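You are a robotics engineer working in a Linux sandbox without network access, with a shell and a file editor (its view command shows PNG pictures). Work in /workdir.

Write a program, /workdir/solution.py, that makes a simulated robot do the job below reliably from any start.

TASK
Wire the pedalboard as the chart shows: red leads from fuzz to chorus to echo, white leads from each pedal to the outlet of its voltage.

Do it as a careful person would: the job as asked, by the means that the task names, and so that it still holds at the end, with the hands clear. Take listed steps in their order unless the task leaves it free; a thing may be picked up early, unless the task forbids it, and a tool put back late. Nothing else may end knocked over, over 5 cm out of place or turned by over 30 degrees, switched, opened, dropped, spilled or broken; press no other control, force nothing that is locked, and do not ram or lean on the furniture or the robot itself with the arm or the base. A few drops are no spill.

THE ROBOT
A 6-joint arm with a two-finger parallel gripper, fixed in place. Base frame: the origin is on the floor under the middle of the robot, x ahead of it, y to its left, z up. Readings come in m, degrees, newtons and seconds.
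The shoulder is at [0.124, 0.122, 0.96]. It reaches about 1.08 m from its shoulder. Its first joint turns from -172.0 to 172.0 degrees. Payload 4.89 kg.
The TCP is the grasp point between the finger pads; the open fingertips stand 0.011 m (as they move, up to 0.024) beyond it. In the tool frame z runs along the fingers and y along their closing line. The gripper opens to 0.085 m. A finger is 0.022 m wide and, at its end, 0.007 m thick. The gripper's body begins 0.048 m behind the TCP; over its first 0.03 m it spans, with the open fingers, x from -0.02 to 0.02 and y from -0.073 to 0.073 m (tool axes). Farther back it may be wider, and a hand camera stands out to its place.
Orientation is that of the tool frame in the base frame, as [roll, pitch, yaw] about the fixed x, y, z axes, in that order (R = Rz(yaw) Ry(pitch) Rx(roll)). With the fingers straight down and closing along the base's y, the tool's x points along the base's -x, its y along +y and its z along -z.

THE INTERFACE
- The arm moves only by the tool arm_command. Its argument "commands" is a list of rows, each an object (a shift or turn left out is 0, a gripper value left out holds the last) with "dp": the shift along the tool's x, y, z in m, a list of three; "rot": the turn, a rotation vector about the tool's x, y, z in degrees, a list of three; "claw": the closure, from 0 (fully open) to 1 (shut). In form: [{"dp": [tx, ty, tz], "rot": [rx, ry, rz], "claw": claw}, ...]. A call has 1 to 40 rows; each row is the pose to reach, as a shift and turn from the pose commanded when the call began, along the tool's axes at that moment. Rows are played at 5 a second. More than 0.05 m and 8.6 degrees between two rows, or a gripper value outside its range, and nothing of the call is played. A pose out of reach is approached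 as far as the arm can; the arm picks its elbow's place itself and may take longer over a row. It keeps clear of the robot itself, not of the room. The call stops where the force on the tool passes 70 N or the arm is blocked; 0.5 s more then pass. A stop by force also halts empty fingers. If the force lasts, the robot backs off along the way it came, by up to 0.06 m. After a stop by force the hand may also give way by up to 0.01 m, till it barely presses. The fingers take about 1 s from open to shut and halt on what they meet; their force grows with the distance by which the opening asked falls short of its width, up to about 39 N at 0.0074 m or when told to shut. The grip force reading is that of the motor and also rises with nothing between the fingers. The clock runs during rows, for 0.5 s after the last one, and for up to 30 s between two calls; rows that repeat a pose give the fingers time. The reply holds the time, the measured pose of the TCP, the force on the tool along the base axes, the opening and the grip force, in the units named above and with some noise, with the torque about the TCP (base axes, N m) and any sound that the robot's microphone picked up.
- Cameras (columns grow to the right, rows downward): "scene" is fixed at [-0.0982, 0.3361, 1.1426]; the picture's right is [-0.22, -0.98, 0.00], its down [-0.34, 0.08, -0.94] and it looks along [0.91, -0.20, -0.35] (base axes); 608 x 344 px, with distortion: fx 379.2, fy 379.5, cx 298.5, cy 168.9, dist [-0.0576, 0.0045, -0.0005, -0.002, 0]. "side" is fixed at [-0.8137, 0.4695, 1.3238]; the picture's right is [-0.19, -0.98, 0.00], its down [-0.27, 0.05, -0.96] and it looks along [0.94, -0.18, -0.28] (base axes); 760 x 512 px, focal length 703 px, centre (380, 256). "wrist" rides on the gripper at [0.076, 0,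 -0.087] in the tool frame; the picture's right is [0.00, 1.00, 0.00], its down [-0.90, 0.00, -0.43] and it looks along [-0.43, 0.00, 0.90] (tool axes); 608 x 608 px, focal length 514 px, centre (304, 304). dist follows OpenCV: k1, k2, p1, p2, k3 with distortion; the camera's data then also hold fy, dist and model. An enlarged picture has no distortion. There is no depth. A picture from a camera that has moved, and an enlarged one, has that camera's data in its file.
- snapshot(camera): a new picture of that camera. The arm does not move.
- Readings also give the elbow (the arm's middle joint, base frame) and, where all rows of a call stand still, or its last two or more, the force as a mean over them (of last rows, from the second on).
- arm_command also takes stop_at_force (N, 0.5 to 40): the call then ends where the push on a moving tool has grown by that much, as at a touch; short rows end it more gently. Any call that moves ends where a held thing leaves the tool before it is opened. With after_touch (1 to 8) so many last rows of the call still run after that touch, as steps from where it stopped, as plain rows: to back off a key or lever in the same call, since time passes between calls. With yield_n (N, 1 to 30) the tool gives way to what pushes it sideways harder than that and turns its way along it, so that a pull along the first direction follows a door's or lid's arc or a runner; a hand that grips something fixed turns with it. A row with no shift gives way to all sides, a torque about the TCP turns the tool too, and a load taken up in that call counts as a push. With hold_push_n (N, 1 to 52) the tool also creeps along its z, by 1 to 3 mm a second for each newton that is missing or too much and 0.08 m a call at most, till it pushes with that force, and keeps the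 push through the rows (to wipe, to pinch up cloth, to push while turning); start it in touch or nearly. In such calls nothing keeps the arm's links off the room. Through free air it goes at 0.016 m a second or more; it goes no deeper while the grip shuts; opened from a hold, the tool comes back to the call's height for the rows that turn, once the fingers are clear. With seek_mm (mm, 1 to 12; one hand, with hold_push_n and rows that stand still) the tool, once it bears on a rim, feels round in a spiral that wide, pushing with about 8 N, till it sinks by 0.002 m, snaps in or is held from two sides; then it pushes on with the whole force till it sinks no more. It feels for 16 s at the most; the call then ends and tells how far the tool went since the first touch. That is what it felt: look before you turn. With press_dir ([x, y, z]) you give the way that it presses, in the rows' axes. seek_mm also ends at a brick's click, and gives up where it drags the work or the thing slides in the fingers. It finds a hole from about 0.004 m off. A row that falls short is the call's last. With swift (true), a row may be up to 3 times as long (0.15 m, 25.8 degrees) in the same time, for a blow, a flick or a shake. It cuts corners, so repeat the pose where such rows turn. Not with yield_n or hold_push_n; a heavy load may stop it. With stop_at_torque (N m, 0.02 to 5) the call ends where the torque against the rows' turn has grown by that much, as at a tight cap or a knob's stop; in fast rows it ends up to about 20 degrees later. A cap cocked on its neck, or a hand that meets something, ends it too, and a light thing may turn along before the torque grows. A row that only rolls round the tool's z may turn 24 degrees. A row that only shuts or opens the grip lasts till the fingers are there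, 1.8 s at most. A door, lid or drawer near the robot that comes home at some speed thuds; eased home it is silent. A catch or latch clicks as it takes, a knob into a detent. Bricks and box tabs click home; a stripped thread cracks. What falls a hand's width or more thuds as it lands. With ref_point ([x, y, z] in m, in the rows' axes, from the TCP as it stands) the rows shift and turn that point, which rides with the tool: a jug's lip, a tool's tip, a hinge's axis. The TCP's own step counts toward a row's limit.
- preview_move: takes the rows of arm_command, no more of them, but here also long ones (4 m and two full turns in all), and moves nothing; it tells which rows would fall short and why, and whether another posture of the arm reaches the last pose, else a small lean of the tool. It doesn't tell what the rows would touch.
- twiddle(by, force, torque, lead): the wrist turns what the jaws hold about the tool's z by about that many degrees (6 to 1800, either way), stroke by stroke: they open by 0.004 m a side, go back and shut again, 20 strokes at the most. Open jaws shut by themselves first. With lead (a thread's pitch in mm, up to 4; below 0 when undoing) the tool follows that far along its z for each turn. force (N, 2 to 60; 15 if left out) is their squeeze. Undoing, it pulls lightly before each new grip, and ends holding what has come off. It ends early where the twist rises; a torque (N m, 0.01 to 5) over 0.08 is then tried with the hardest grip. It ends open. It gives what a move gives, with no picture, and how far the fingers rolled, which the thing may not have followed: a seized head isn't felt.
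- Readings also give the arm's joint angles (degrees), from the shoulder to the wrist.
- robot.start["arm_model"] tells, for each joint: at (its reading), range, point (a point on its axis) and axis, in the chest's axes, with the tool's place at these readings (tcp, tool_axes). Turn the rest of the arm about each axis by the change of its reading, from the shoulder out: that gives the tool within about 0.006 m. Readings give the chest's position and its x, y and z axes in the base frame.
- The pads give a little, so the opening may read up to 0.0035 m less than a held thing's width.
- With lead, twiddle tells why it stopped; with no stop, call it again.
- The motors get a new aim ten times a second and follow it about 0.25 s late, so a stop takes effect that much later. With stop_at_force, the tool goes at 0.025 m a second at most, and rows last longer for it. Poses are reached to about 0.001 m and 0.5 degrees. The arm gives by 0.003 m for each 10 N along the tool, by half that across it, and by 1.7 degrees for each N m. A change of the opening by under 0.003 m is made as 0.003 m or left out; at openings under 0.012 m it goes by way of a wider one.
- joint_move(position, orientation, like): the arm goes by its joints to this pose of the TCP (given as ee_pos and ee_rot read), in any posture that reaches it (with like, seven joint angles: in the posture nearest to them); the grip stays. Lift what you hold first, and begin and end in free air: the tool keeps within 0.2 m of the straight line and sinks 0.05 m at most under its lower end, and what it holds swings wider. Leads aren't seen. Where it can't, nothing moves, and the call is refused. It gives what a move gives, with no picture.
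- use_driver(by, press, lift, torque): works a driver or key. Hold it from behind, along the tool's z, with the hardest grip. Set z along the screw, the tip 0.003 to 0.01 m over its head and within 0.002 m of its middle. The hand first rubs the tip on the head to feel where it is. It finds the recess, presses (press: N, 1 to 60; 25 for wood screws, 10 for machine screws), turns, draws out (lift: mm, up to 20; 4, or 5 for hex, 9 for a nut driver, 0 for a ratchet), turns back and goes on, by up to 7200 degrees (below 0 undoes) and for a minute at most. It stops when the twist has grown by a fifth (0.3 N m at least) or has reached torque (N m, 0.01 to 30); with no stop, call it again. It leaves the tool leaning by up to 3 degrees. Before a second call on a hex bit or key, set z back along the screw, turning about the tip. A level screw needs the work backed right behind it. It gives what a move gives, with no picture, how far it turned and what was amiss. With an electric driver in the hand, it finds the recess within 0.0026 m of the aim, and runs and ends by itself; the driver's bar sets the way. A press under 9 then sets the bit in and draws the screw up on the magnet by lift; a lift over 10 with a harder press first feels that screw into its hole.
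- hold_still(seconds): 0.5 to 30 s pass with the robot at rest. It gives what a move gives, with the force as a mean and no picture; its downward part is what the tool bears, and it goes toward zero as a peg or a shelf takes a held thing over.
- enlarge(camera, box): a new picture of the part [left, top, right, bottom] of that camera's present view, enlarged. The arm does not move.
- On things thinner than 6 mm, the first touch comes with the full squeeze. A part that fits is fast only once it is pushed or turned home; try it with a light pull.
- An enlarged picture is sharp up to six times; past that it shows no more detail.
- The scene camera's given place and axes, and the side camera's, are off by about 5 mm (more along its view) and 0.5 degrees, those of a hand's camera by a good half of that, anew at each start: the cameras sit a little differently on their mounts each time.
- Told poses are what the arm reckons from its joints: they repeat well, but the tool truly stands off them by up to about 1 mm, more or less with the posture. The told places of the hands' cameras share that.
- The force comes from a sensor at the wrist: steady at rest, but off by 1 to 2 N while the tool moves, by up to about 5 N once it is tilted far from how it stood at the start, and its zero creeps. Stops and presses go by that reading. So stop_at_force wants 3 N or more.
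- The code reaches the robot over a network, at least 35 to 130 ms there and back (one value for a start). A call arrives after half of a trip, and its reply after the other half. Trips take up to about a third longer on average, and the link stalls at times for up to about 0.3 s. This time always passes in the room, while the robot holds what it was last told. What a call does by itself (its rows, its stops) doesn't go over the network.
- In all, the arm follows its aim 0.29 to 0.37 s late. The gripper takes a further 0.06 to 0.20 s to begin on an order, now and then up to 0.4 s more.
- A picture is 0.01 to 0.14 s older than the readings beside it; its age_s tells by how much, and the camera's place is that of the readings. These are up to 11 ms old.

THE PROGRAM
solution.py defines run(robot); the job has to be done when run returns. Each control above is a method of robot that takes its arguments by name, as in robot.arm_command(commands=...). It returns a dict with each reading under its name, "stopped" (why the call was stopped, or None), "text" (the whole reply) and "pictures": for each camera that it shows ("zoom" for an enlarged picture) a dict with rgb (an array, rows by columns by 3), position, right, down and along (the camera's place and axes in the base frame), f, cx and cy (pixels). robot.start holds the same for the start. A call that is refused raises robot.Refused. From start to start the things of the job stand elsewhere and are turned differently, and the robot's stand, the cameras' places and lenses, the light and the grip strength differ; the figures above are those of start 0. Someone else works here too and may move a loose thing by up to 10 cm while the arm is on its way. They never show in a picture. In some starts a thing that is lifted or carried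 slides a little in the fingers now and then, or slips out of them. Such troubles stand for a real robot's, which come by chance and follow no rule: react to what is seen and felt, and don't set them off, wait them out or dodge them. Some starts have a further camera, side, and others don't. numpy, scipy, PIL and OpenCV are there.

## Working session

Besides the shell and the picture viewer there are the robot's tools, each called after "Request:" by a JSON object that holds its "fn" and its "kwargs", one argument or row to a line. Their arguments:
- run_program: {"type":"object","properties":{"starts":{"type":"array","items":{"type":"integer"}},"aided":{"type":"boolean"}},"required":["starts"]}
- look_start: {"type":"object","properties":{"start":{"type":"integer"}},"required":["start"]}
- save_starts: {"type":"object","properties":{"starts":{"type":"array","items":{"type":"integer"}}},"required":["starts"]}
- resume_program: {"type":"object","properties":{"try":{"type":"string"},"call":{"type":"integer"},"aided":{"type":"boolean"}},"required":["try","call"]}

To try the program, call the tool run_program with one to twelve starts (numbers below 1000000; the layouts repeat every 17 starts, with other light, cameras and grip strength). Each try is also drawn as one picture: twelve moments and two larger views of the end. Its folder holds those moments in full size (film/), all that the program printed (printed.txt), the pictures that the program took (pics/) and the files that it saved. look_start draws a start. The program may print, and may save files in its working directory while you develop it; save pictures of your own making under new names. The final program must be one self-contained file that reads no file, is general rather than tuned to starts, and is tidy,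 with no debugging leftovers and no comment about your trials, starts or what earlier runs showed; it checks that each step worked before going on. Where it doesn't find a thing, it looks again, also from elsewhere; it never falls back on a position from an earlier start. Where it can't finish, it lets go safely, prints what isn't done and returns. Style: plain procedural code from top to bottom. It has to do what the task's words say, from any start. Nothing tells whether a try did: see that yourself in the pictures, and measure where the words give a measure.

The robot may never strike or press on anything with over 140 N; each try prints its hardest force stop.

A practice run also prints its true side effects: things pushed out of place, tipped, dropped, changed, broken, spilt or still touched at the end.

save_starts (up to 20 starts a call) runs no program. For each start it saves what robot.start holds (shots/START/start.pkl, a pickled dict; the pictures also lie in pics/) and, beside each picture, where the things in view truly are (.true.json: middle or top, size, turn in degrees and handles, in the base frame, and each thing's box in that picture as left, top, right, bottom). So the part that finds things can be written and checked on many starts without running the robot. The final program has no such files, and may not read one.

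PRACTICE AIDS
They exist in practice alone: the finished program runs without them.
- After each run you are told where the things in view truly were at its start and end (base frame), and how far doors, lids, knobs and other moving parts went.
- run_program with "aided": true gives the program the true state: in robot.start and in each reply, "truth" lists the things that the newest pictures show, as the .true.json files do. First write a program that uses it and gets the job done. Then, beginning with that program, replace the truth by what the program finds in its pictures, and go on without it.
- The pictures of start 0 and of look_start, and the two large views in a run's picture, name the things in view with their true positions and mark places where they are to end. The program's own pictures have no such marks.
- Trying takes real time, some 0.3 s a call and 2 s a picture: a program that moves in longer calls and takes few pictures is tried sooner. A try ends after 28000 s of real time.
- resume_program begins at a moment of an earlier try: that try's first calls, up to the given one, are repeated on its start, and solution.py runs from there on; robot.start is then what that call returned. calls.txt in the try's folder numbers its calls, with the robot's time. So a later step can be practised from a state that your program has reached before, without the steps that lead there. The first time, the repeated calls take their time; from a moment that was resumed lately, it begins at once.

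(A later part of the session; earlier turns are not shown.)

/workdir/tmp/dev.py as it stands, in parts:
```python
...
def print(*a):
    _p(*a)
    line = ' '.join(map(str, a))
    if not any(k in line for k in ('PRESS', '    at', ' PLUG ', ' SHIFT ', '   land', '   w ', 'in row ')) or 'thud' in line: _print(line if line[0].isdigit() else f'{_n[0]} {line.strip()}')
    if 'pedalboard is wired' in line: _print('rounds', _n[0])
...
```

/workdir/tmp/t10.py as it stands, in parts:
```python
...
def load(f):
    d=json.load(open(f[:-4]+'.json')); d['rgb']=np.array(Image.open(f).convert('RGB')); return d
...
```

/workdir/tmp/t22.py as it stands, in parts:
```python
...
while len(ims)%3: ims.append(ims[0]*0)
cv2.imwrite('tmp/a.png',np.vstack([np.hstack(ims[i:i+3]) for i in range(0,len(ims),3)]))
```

```bash
cd /workdir && ls runs/026_start100 runs/026_start100/film; cat > tmp/v26.py <<'EOF'
import numpy as np
E = {
100:"824 104 872 52;775 156 631 311;893 22 700 230;675 257 603 334;796 126 724 204",
101:"801 281 662 440;849 226 895 174;915 143 728 357;821 250 751 330;634 464 704 384",
102:"801 210 659 367;897 105 850 157;918 75 726 285;822 180 751 258;702 312 631 390",
103:"880 216 934 171;825 263 663 399;632 418 713 350;849 235 768 304;958 144 740 326",
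104:"636 133 491 287;686 80 734 29;754 -1 560 206;657 103 585 180;535 232 463 310",
105:"660 346 810 197;911 97 861 146;933 68 731 268;832 168 757 242;706 293 631 368",
106:"821 218 681 377;869 164 915 112;747 294 935 81;653 401 723 321;841 188 771 267",
107:"439 337 605 205;661 160 716 117;741 90 519 267;630 179 547 245;490 290 408 355",
108:"842 250 704 410;935 142 889 195;746 354 677 434;954 111 769 327;862 219 793 299",
109:"811 -10 763 40;566 245 713 92;636 165 832 -40;734 63 661 139;538 268 611 191",
110:"834 47 690 203;883 -6 930 -58;951 -88 758 121;734 148 662 226;854 17 783 95",
111:"821 287 676 441;919 183 871 234;842 257 770 334;940 153 745 360;648 464 721 387"}
for s, t in E.items():
    P = np.array([[float(v) for v in p.split()] for p in t.split(';')]).reshape(5, 2, 2)
    W = P[2:].reshape(-1, 2); o = W[W[:, 1].argmax()]; e = W[W[:, 1].argmin()]
    u = (e - o) / np.linalg.norm(e - o); n = np.array([-u[1], u[0]])
    x = np.sort((P - o) @ u - 213, axis=1).round().astype(int); y = ((P - o) @ n).round().astype(int)
    print(s, 'red', sorted(x[:2].tolist()), 'white', sorted(x[2:].tolist()), 'depth red', y[:2].ravel(), 'white', y[2:].ravel())
EOF
python3 tmp/v26.py
```

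```text
runs/026_start100:
calls.txt
film
film.png
pics
printed.txt
solution.py

runs/026_start100/film:
00_0s.png
01_36s.png
02_89s.png
03_135s.png
04_194s.png
05_309s.png
06_432s.png
07_665s.png
08_777s.png
09_915s.png
10_1136s.png
11_1308s.png
100 red [[-177, 34], [106, 177]] white [[-213, -108], [-71, 213], [-35, 71]] depth red [5 5 5 5] white [0 0 0 0 0 0]
101 red [[-176, 35], [108, 177]] white [[-213, -107], [-71, 214], [-35, 71]] depth red [5 5 5 5] white [0 0 0 0 0 0]
102 red [[-177, 35], [107, 177]] white [[-213, -108], [-71, 213], [-35, 71]] depth red [4 5 5 5] white [0 0 0 0 0 0]
103 red [[-177, 34], [107, 177]] white [[-213, -107], [-71, 213], [-36, 71]] depth red [5 5 6 5] white [ 0  0  0  0  0 -1]
104 red [[-177, 34], [107, 177]] white [[-213, -107], [-71, 213], [-35, 71]] depth red [5 5 6 6] white [ 0  0  0  0 -1  0]
105 red [[-177, 35], [107, 177]] white [[-213, -107], [-72, 213], [-35, 71]] depth red [5 5 5 5] white [ 0  0  0 -1  0  0]
106 red [[-176, 35], [108, 177]] white [[-213, -107], [-71, 214], [-34, 71]] depth red [5 5 5 5] white [0 0 0 0 0 0]
107 red [[-178, 35], [106, 176]] white [[-213, -108], [-71, 213], [-36, 70]] depth red [5 5 5 6] white [0 0 1 0 0 0]
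108 red [[-177, 34], [106, 177]] white [[-213, -107], [-72, 213], [-35, 71]] depth red [5 5 6 5] white [0 0 0 0 0 0]
109 red [[-177, 35], [107, 177]] white [[-213, -107], [-71, 213], [-35, 71]] depth red [6 5 4 5] white [0 0 0 0 0 0]
110 red [[-177, 35], [107, 177]] white [[-213, -107], [-71, 214], [-35, 71]] depth red [5 5 5 5] white [0 0 0 0 0 0]
111 red [[-177, 34], [107, 177]] white [[-213, -107], [-71, 214], [-35, 71]] depth red [5 5 5 5] white [0 0 0 0 0 1]
```

View /workdir/runs/026_start111/film.png

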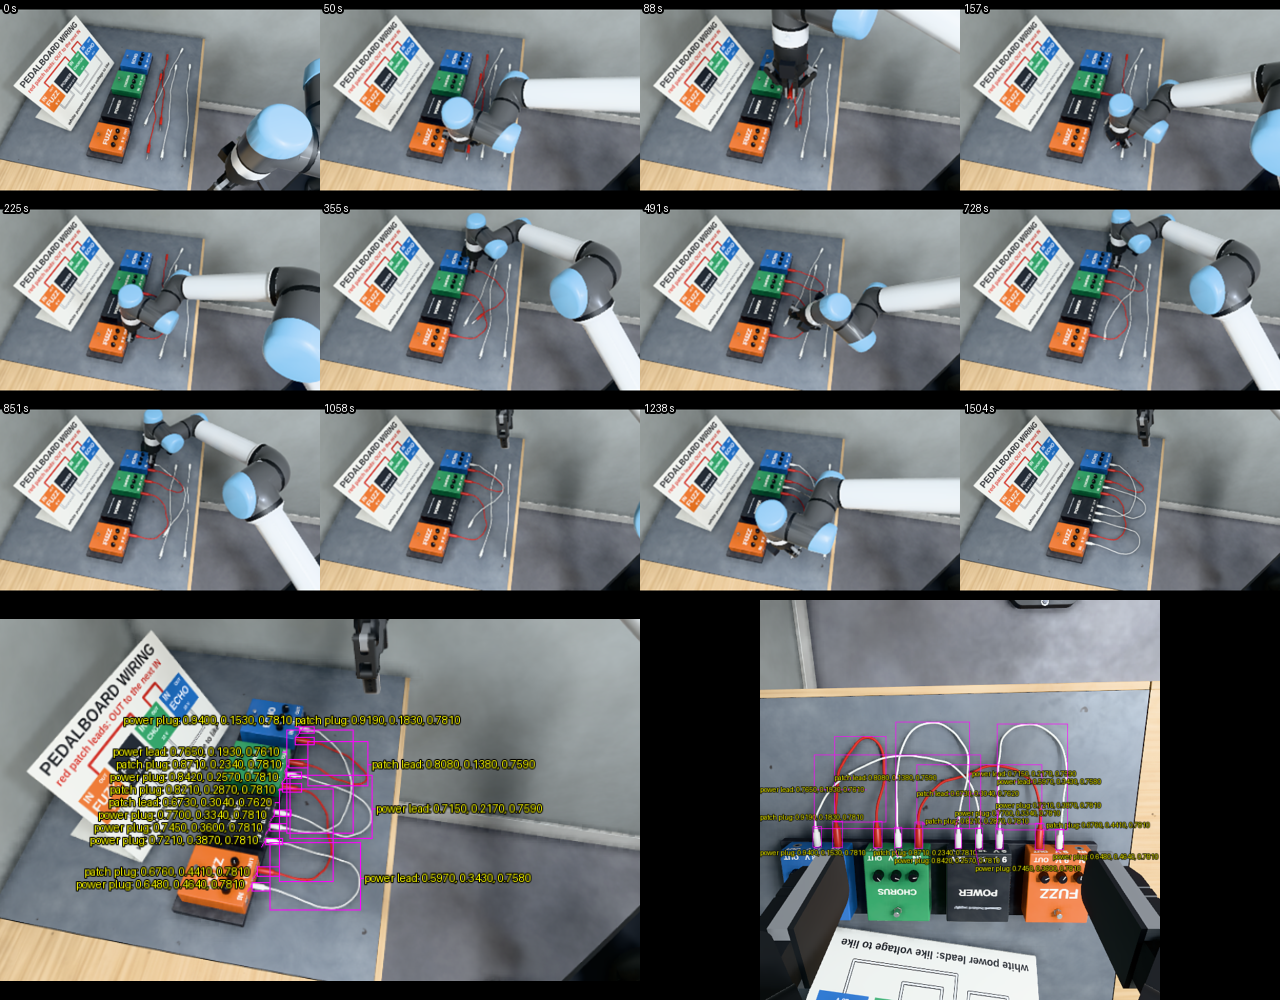

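```bash
cd /workdir && head -5 runs/026_start100/calls.txt | cut -c1-250; for s in $(seq 100 111); do echo -n "$s: "; grep -o -i -E "thud|pop|left the tool|leaves|slipp[a-z]*" runs/026_start$s/calls.txt | sort | uniq -c | tr '\n' ' '; echo; done; ls runs/026_start100/pics | head -30 | tr '\n' ' '; ls runs/026_start100/pics | tail -8 | tr '\n' ' '
```

```text
1 0.1 s snapshot
2 3.6 s arm_command
3 3.7 s snapshot
4 7.3 s arm_command
5 7.4 s snapshot
100: 
101: 
102: 
103: 
104: 
105: 
106: 
107: 
108: 
109: 
110: 
111: 
000_scene.json 000_scene.png 000_side.json 000_side.png 000_wrist.json 000_wrist.png 001_scene.json 001_scene.png 003_wrist.json 003_wrist.png 006_wrist.json 006_wrist.png 008_wrist.json 008_wrist.png 011_wrist.json 011_wrist.png 014_wrist.json 014_wrist.png 018_wrist.json 018_wrist.png 022_wrist.json 022_wrist.png 025_wrist.json 025_wrist.png 029_zoom.json 029_zoom.png 032_zoom.json 032_zoom.png 035_zoom.json 035_zoom.png 636_zoom.json 636_zoom.png 638_zoom.json 638_zoom.png 640_zoom.json 640_zoom.png 642_zoom.json 642_zoom.png 
```

```bash
cd /workdir && python3 - <<'EOF'
import glob, cv2, numpy as np
tiles=[]
for s in range(100,112):
    z=sorted(glob.glob(f'runs/026_start{s}/pics/*_zoom.png'))
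    # last survey pair: the last two zooms taken from high up
    import json
    hi=[p for p in z if json.load(open(p[:-3]+'json'))['position'][2]>1.15]
    a,b=[cv2.imread(p) for p in hi[-2:]]
    t=np.hstack([cv2.resize(i,(400,400),interpolation=cv2.INTER_AREA)[:250] for i in (a,b)])
    cv2.putText(t,str(s),(3,245),0,0.7,(0,255,255),2); tiles.append(t)
im=np.vstack([np.hstack(tiles[i:i+2]) for i in range(0,12,2)])
cv2.imwrite('tmp/a.png',im); print(im.shape, a.shape)
EOF
```

```text
(1500, 1600, 3) (608, 608, 3)
```

View /workdir/tmp/a.png

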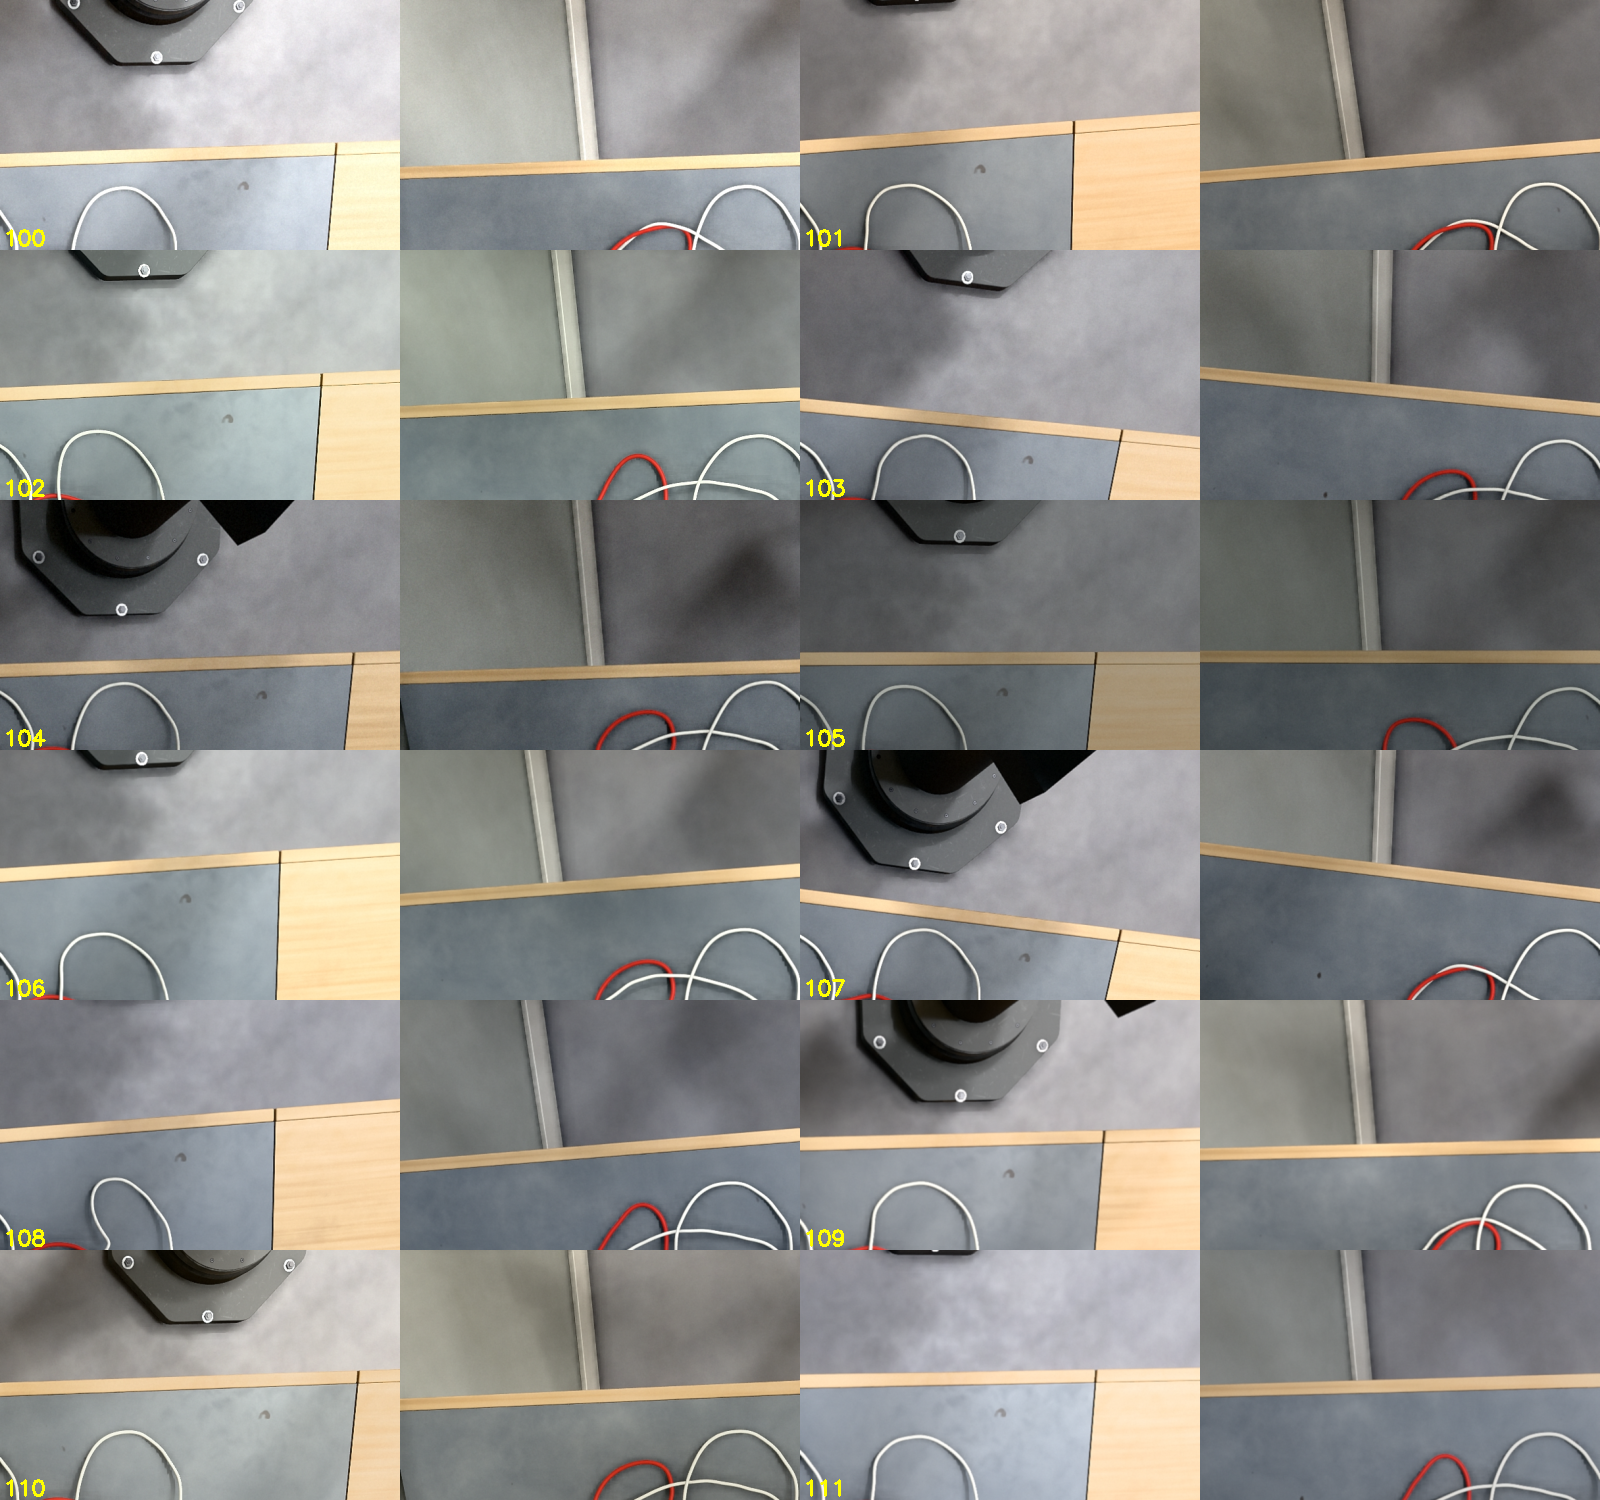

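```bash
cd /workdir && python3 - <<'EOF'
import glob, cv2, json, numpy as np
tiles=[]
for s in range(100,112):
    z=sorted(glob.glob(f'runs/026_start{s}/pics/*_zoom.png'))
    hi=[p for p in z if json.load(open(p[:-3]+'json'))['position'][2]>1.15]
    a,b=[cv2.imread(p)[::-1,::-1] for p in hi[-2:]]
    t=np.hstack([a[30:170,230:],b[30:170,:390]]).copy()
    cv2.putText(t,str(s),(3,135),0,0.7,(0,255,255),2); tiles.append(t)
im=np.vstack([np.hstack(tiles[i:i+2]) for i in range(0,12,2)])
cv2.imwrite('tmp/a.png',im); print(im.shape)
EOF
```

```text
(840, 1536, 3)
```

View /workdir/tmp/a.png

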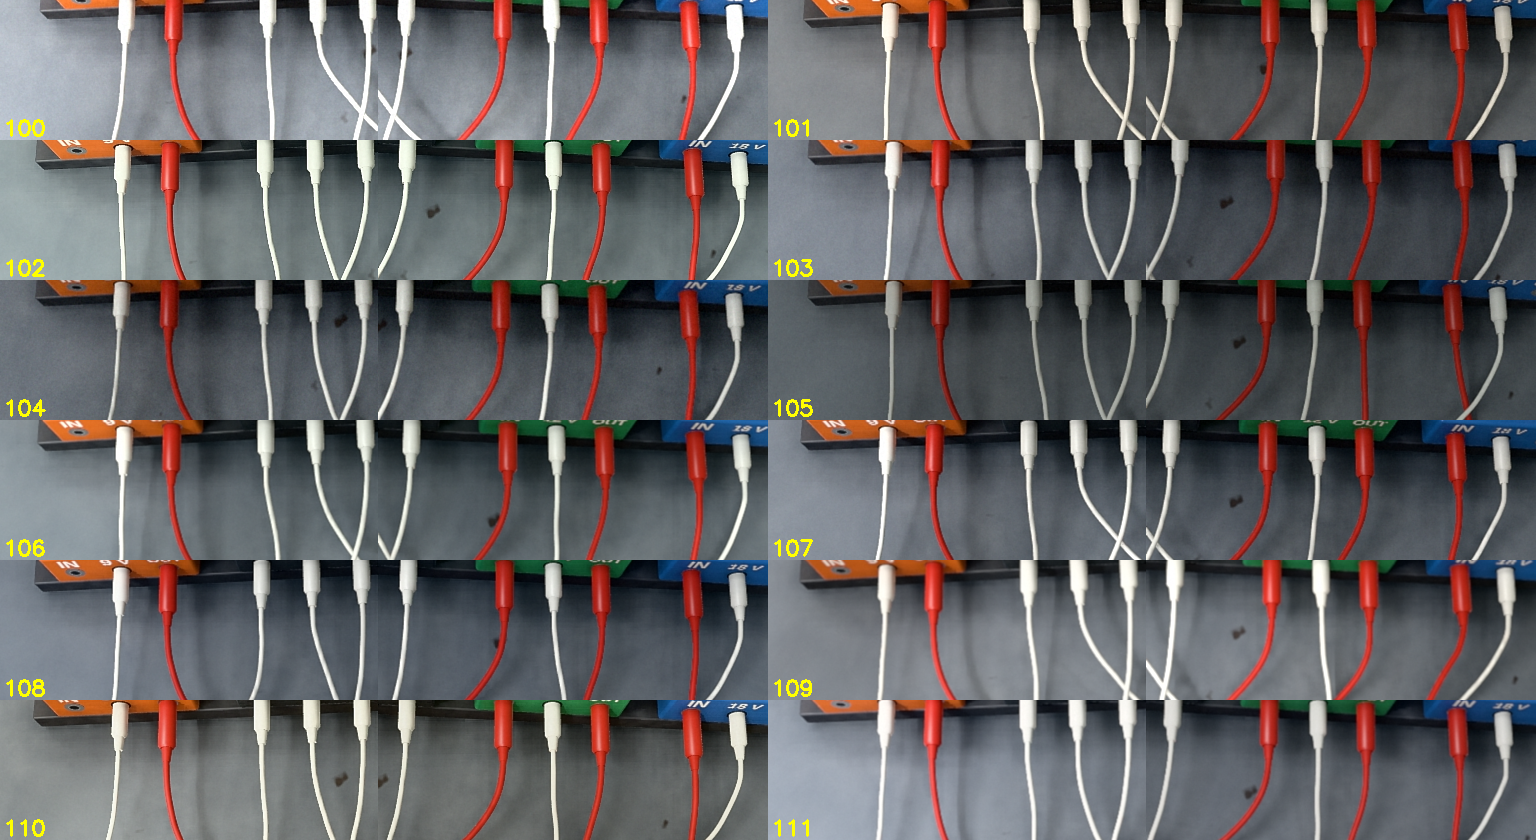

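```bash
cd /workdir && python3 - <<'EOF'
import glob, cv2, json, numpy as np
tiles=[]
for s in range(100,112):
    z=sorted(glob.glob(f'runs/026_start{s}/pics/*_zoom.png'))
    hi=[p for p in z if json.load(open(p[:-3]+'json'))['position'][2]>1.15]
    a,b=[cv2.imread(p)[::-1,::-1] for p in hi[-2:]]
    t=np.hstack([a[0:62,250:],b[0:62,30:440]]).copy()
    cv2.putText(t,str(s),(3,58),0,0.5,(0,255,255),2); tiles.append(t)
im=np.vstack(tiles); im=cv2.resize(im,None,fx=1.5,fy=1.5,interpolation=cv2.INTER_CUBIC)
cv2.imwrite('tmp/a.png',im); print(im.shape)
EOF
```

```text
(1116, 1152, 3)
```

View /workdir/tmp/a.png

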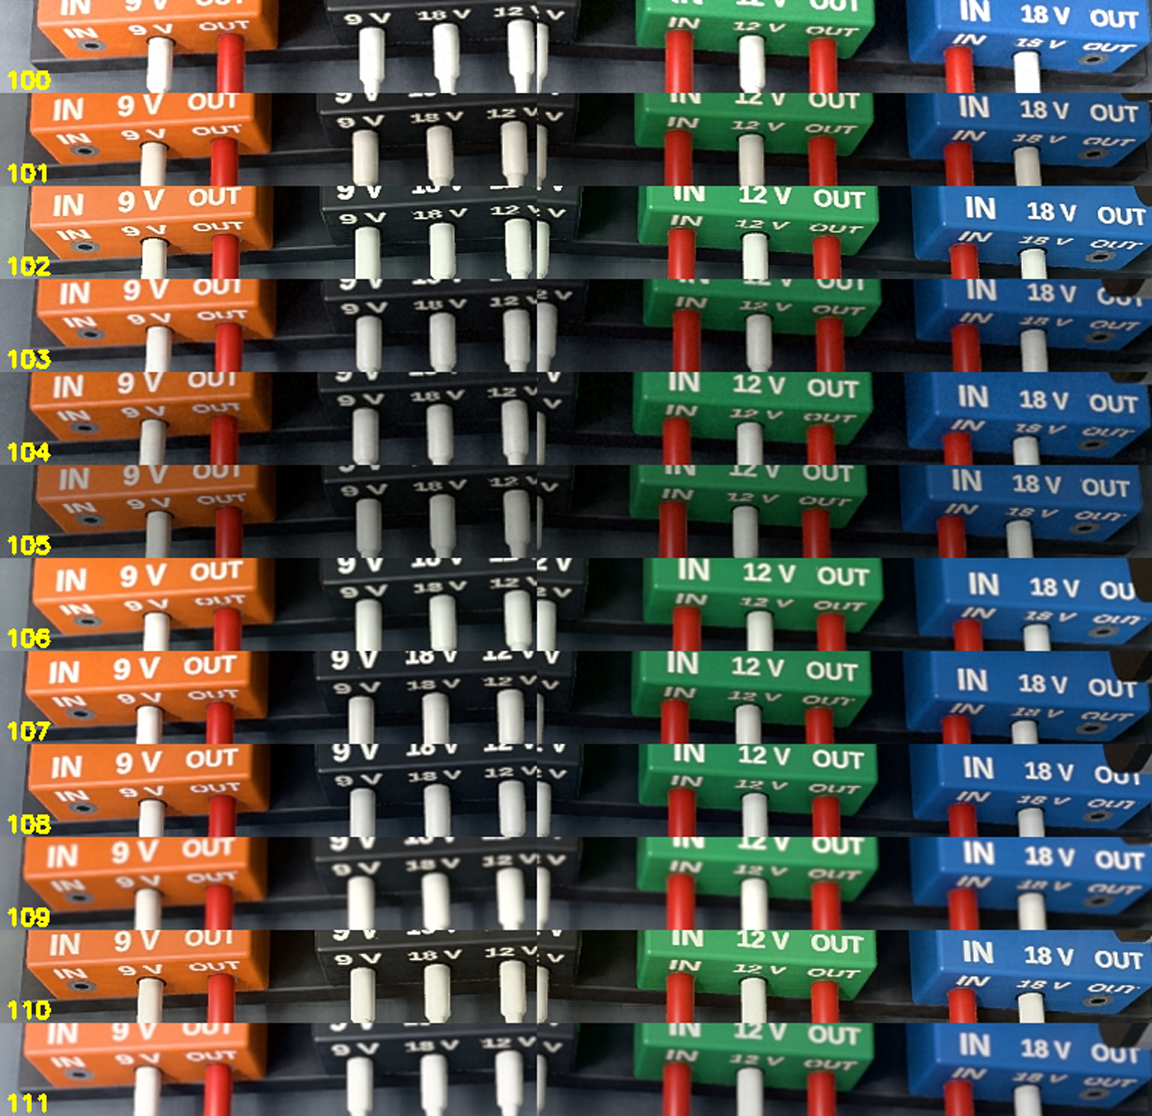

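```bash
cd /workdir && cat > tmp/m3.py <<'EOF'
import glob, cv2, json, sys, numpy as np
run, lo, hi_ = sys.argv[1], int(sys.argv[2]), int(sys.argv[3])
z=sorted(glob.glob(f'runs/{run}/pics/*_zoom.png'))
hi=[p for p in z if json.load(open(p[:-3]+'json'))['position'][2]>1.15]
tiles=[]
for k in range(0,len(hi)-1,2):
    a,b=[cv2.imread(p)[::-1,::-1] for p in hi[k:k+2]]
    t=cv2.resize(np.hstack([a[20:400,120:],b[20:400,40:560]]),None,fx=0.52,fy=0.52,interpolation=cv2.INTER_AREA)
    cv2.putText(t,f'{k//2+1}:{hi[k][-12:-9]}',(3,18),0,0.6,(0,255,255),2); tiles.append(t)
print(len(tiles)); tiles=tiles[lo-1:hi_]
while len(tiles)%3: tiles.append(tiles[0]*0)
cv2.imwrite(sys.argv[4],np.vstack([np.hstack(tiles[i:i+3]) for i in range(0,len(tiles),3)]))
EOF
python3 tmp/m3.py 026_start109 1 18 tmp/a.png; python3 tmp/m3.py 026_start108 1 18 tmp/b.png
```

```text
21
18
```

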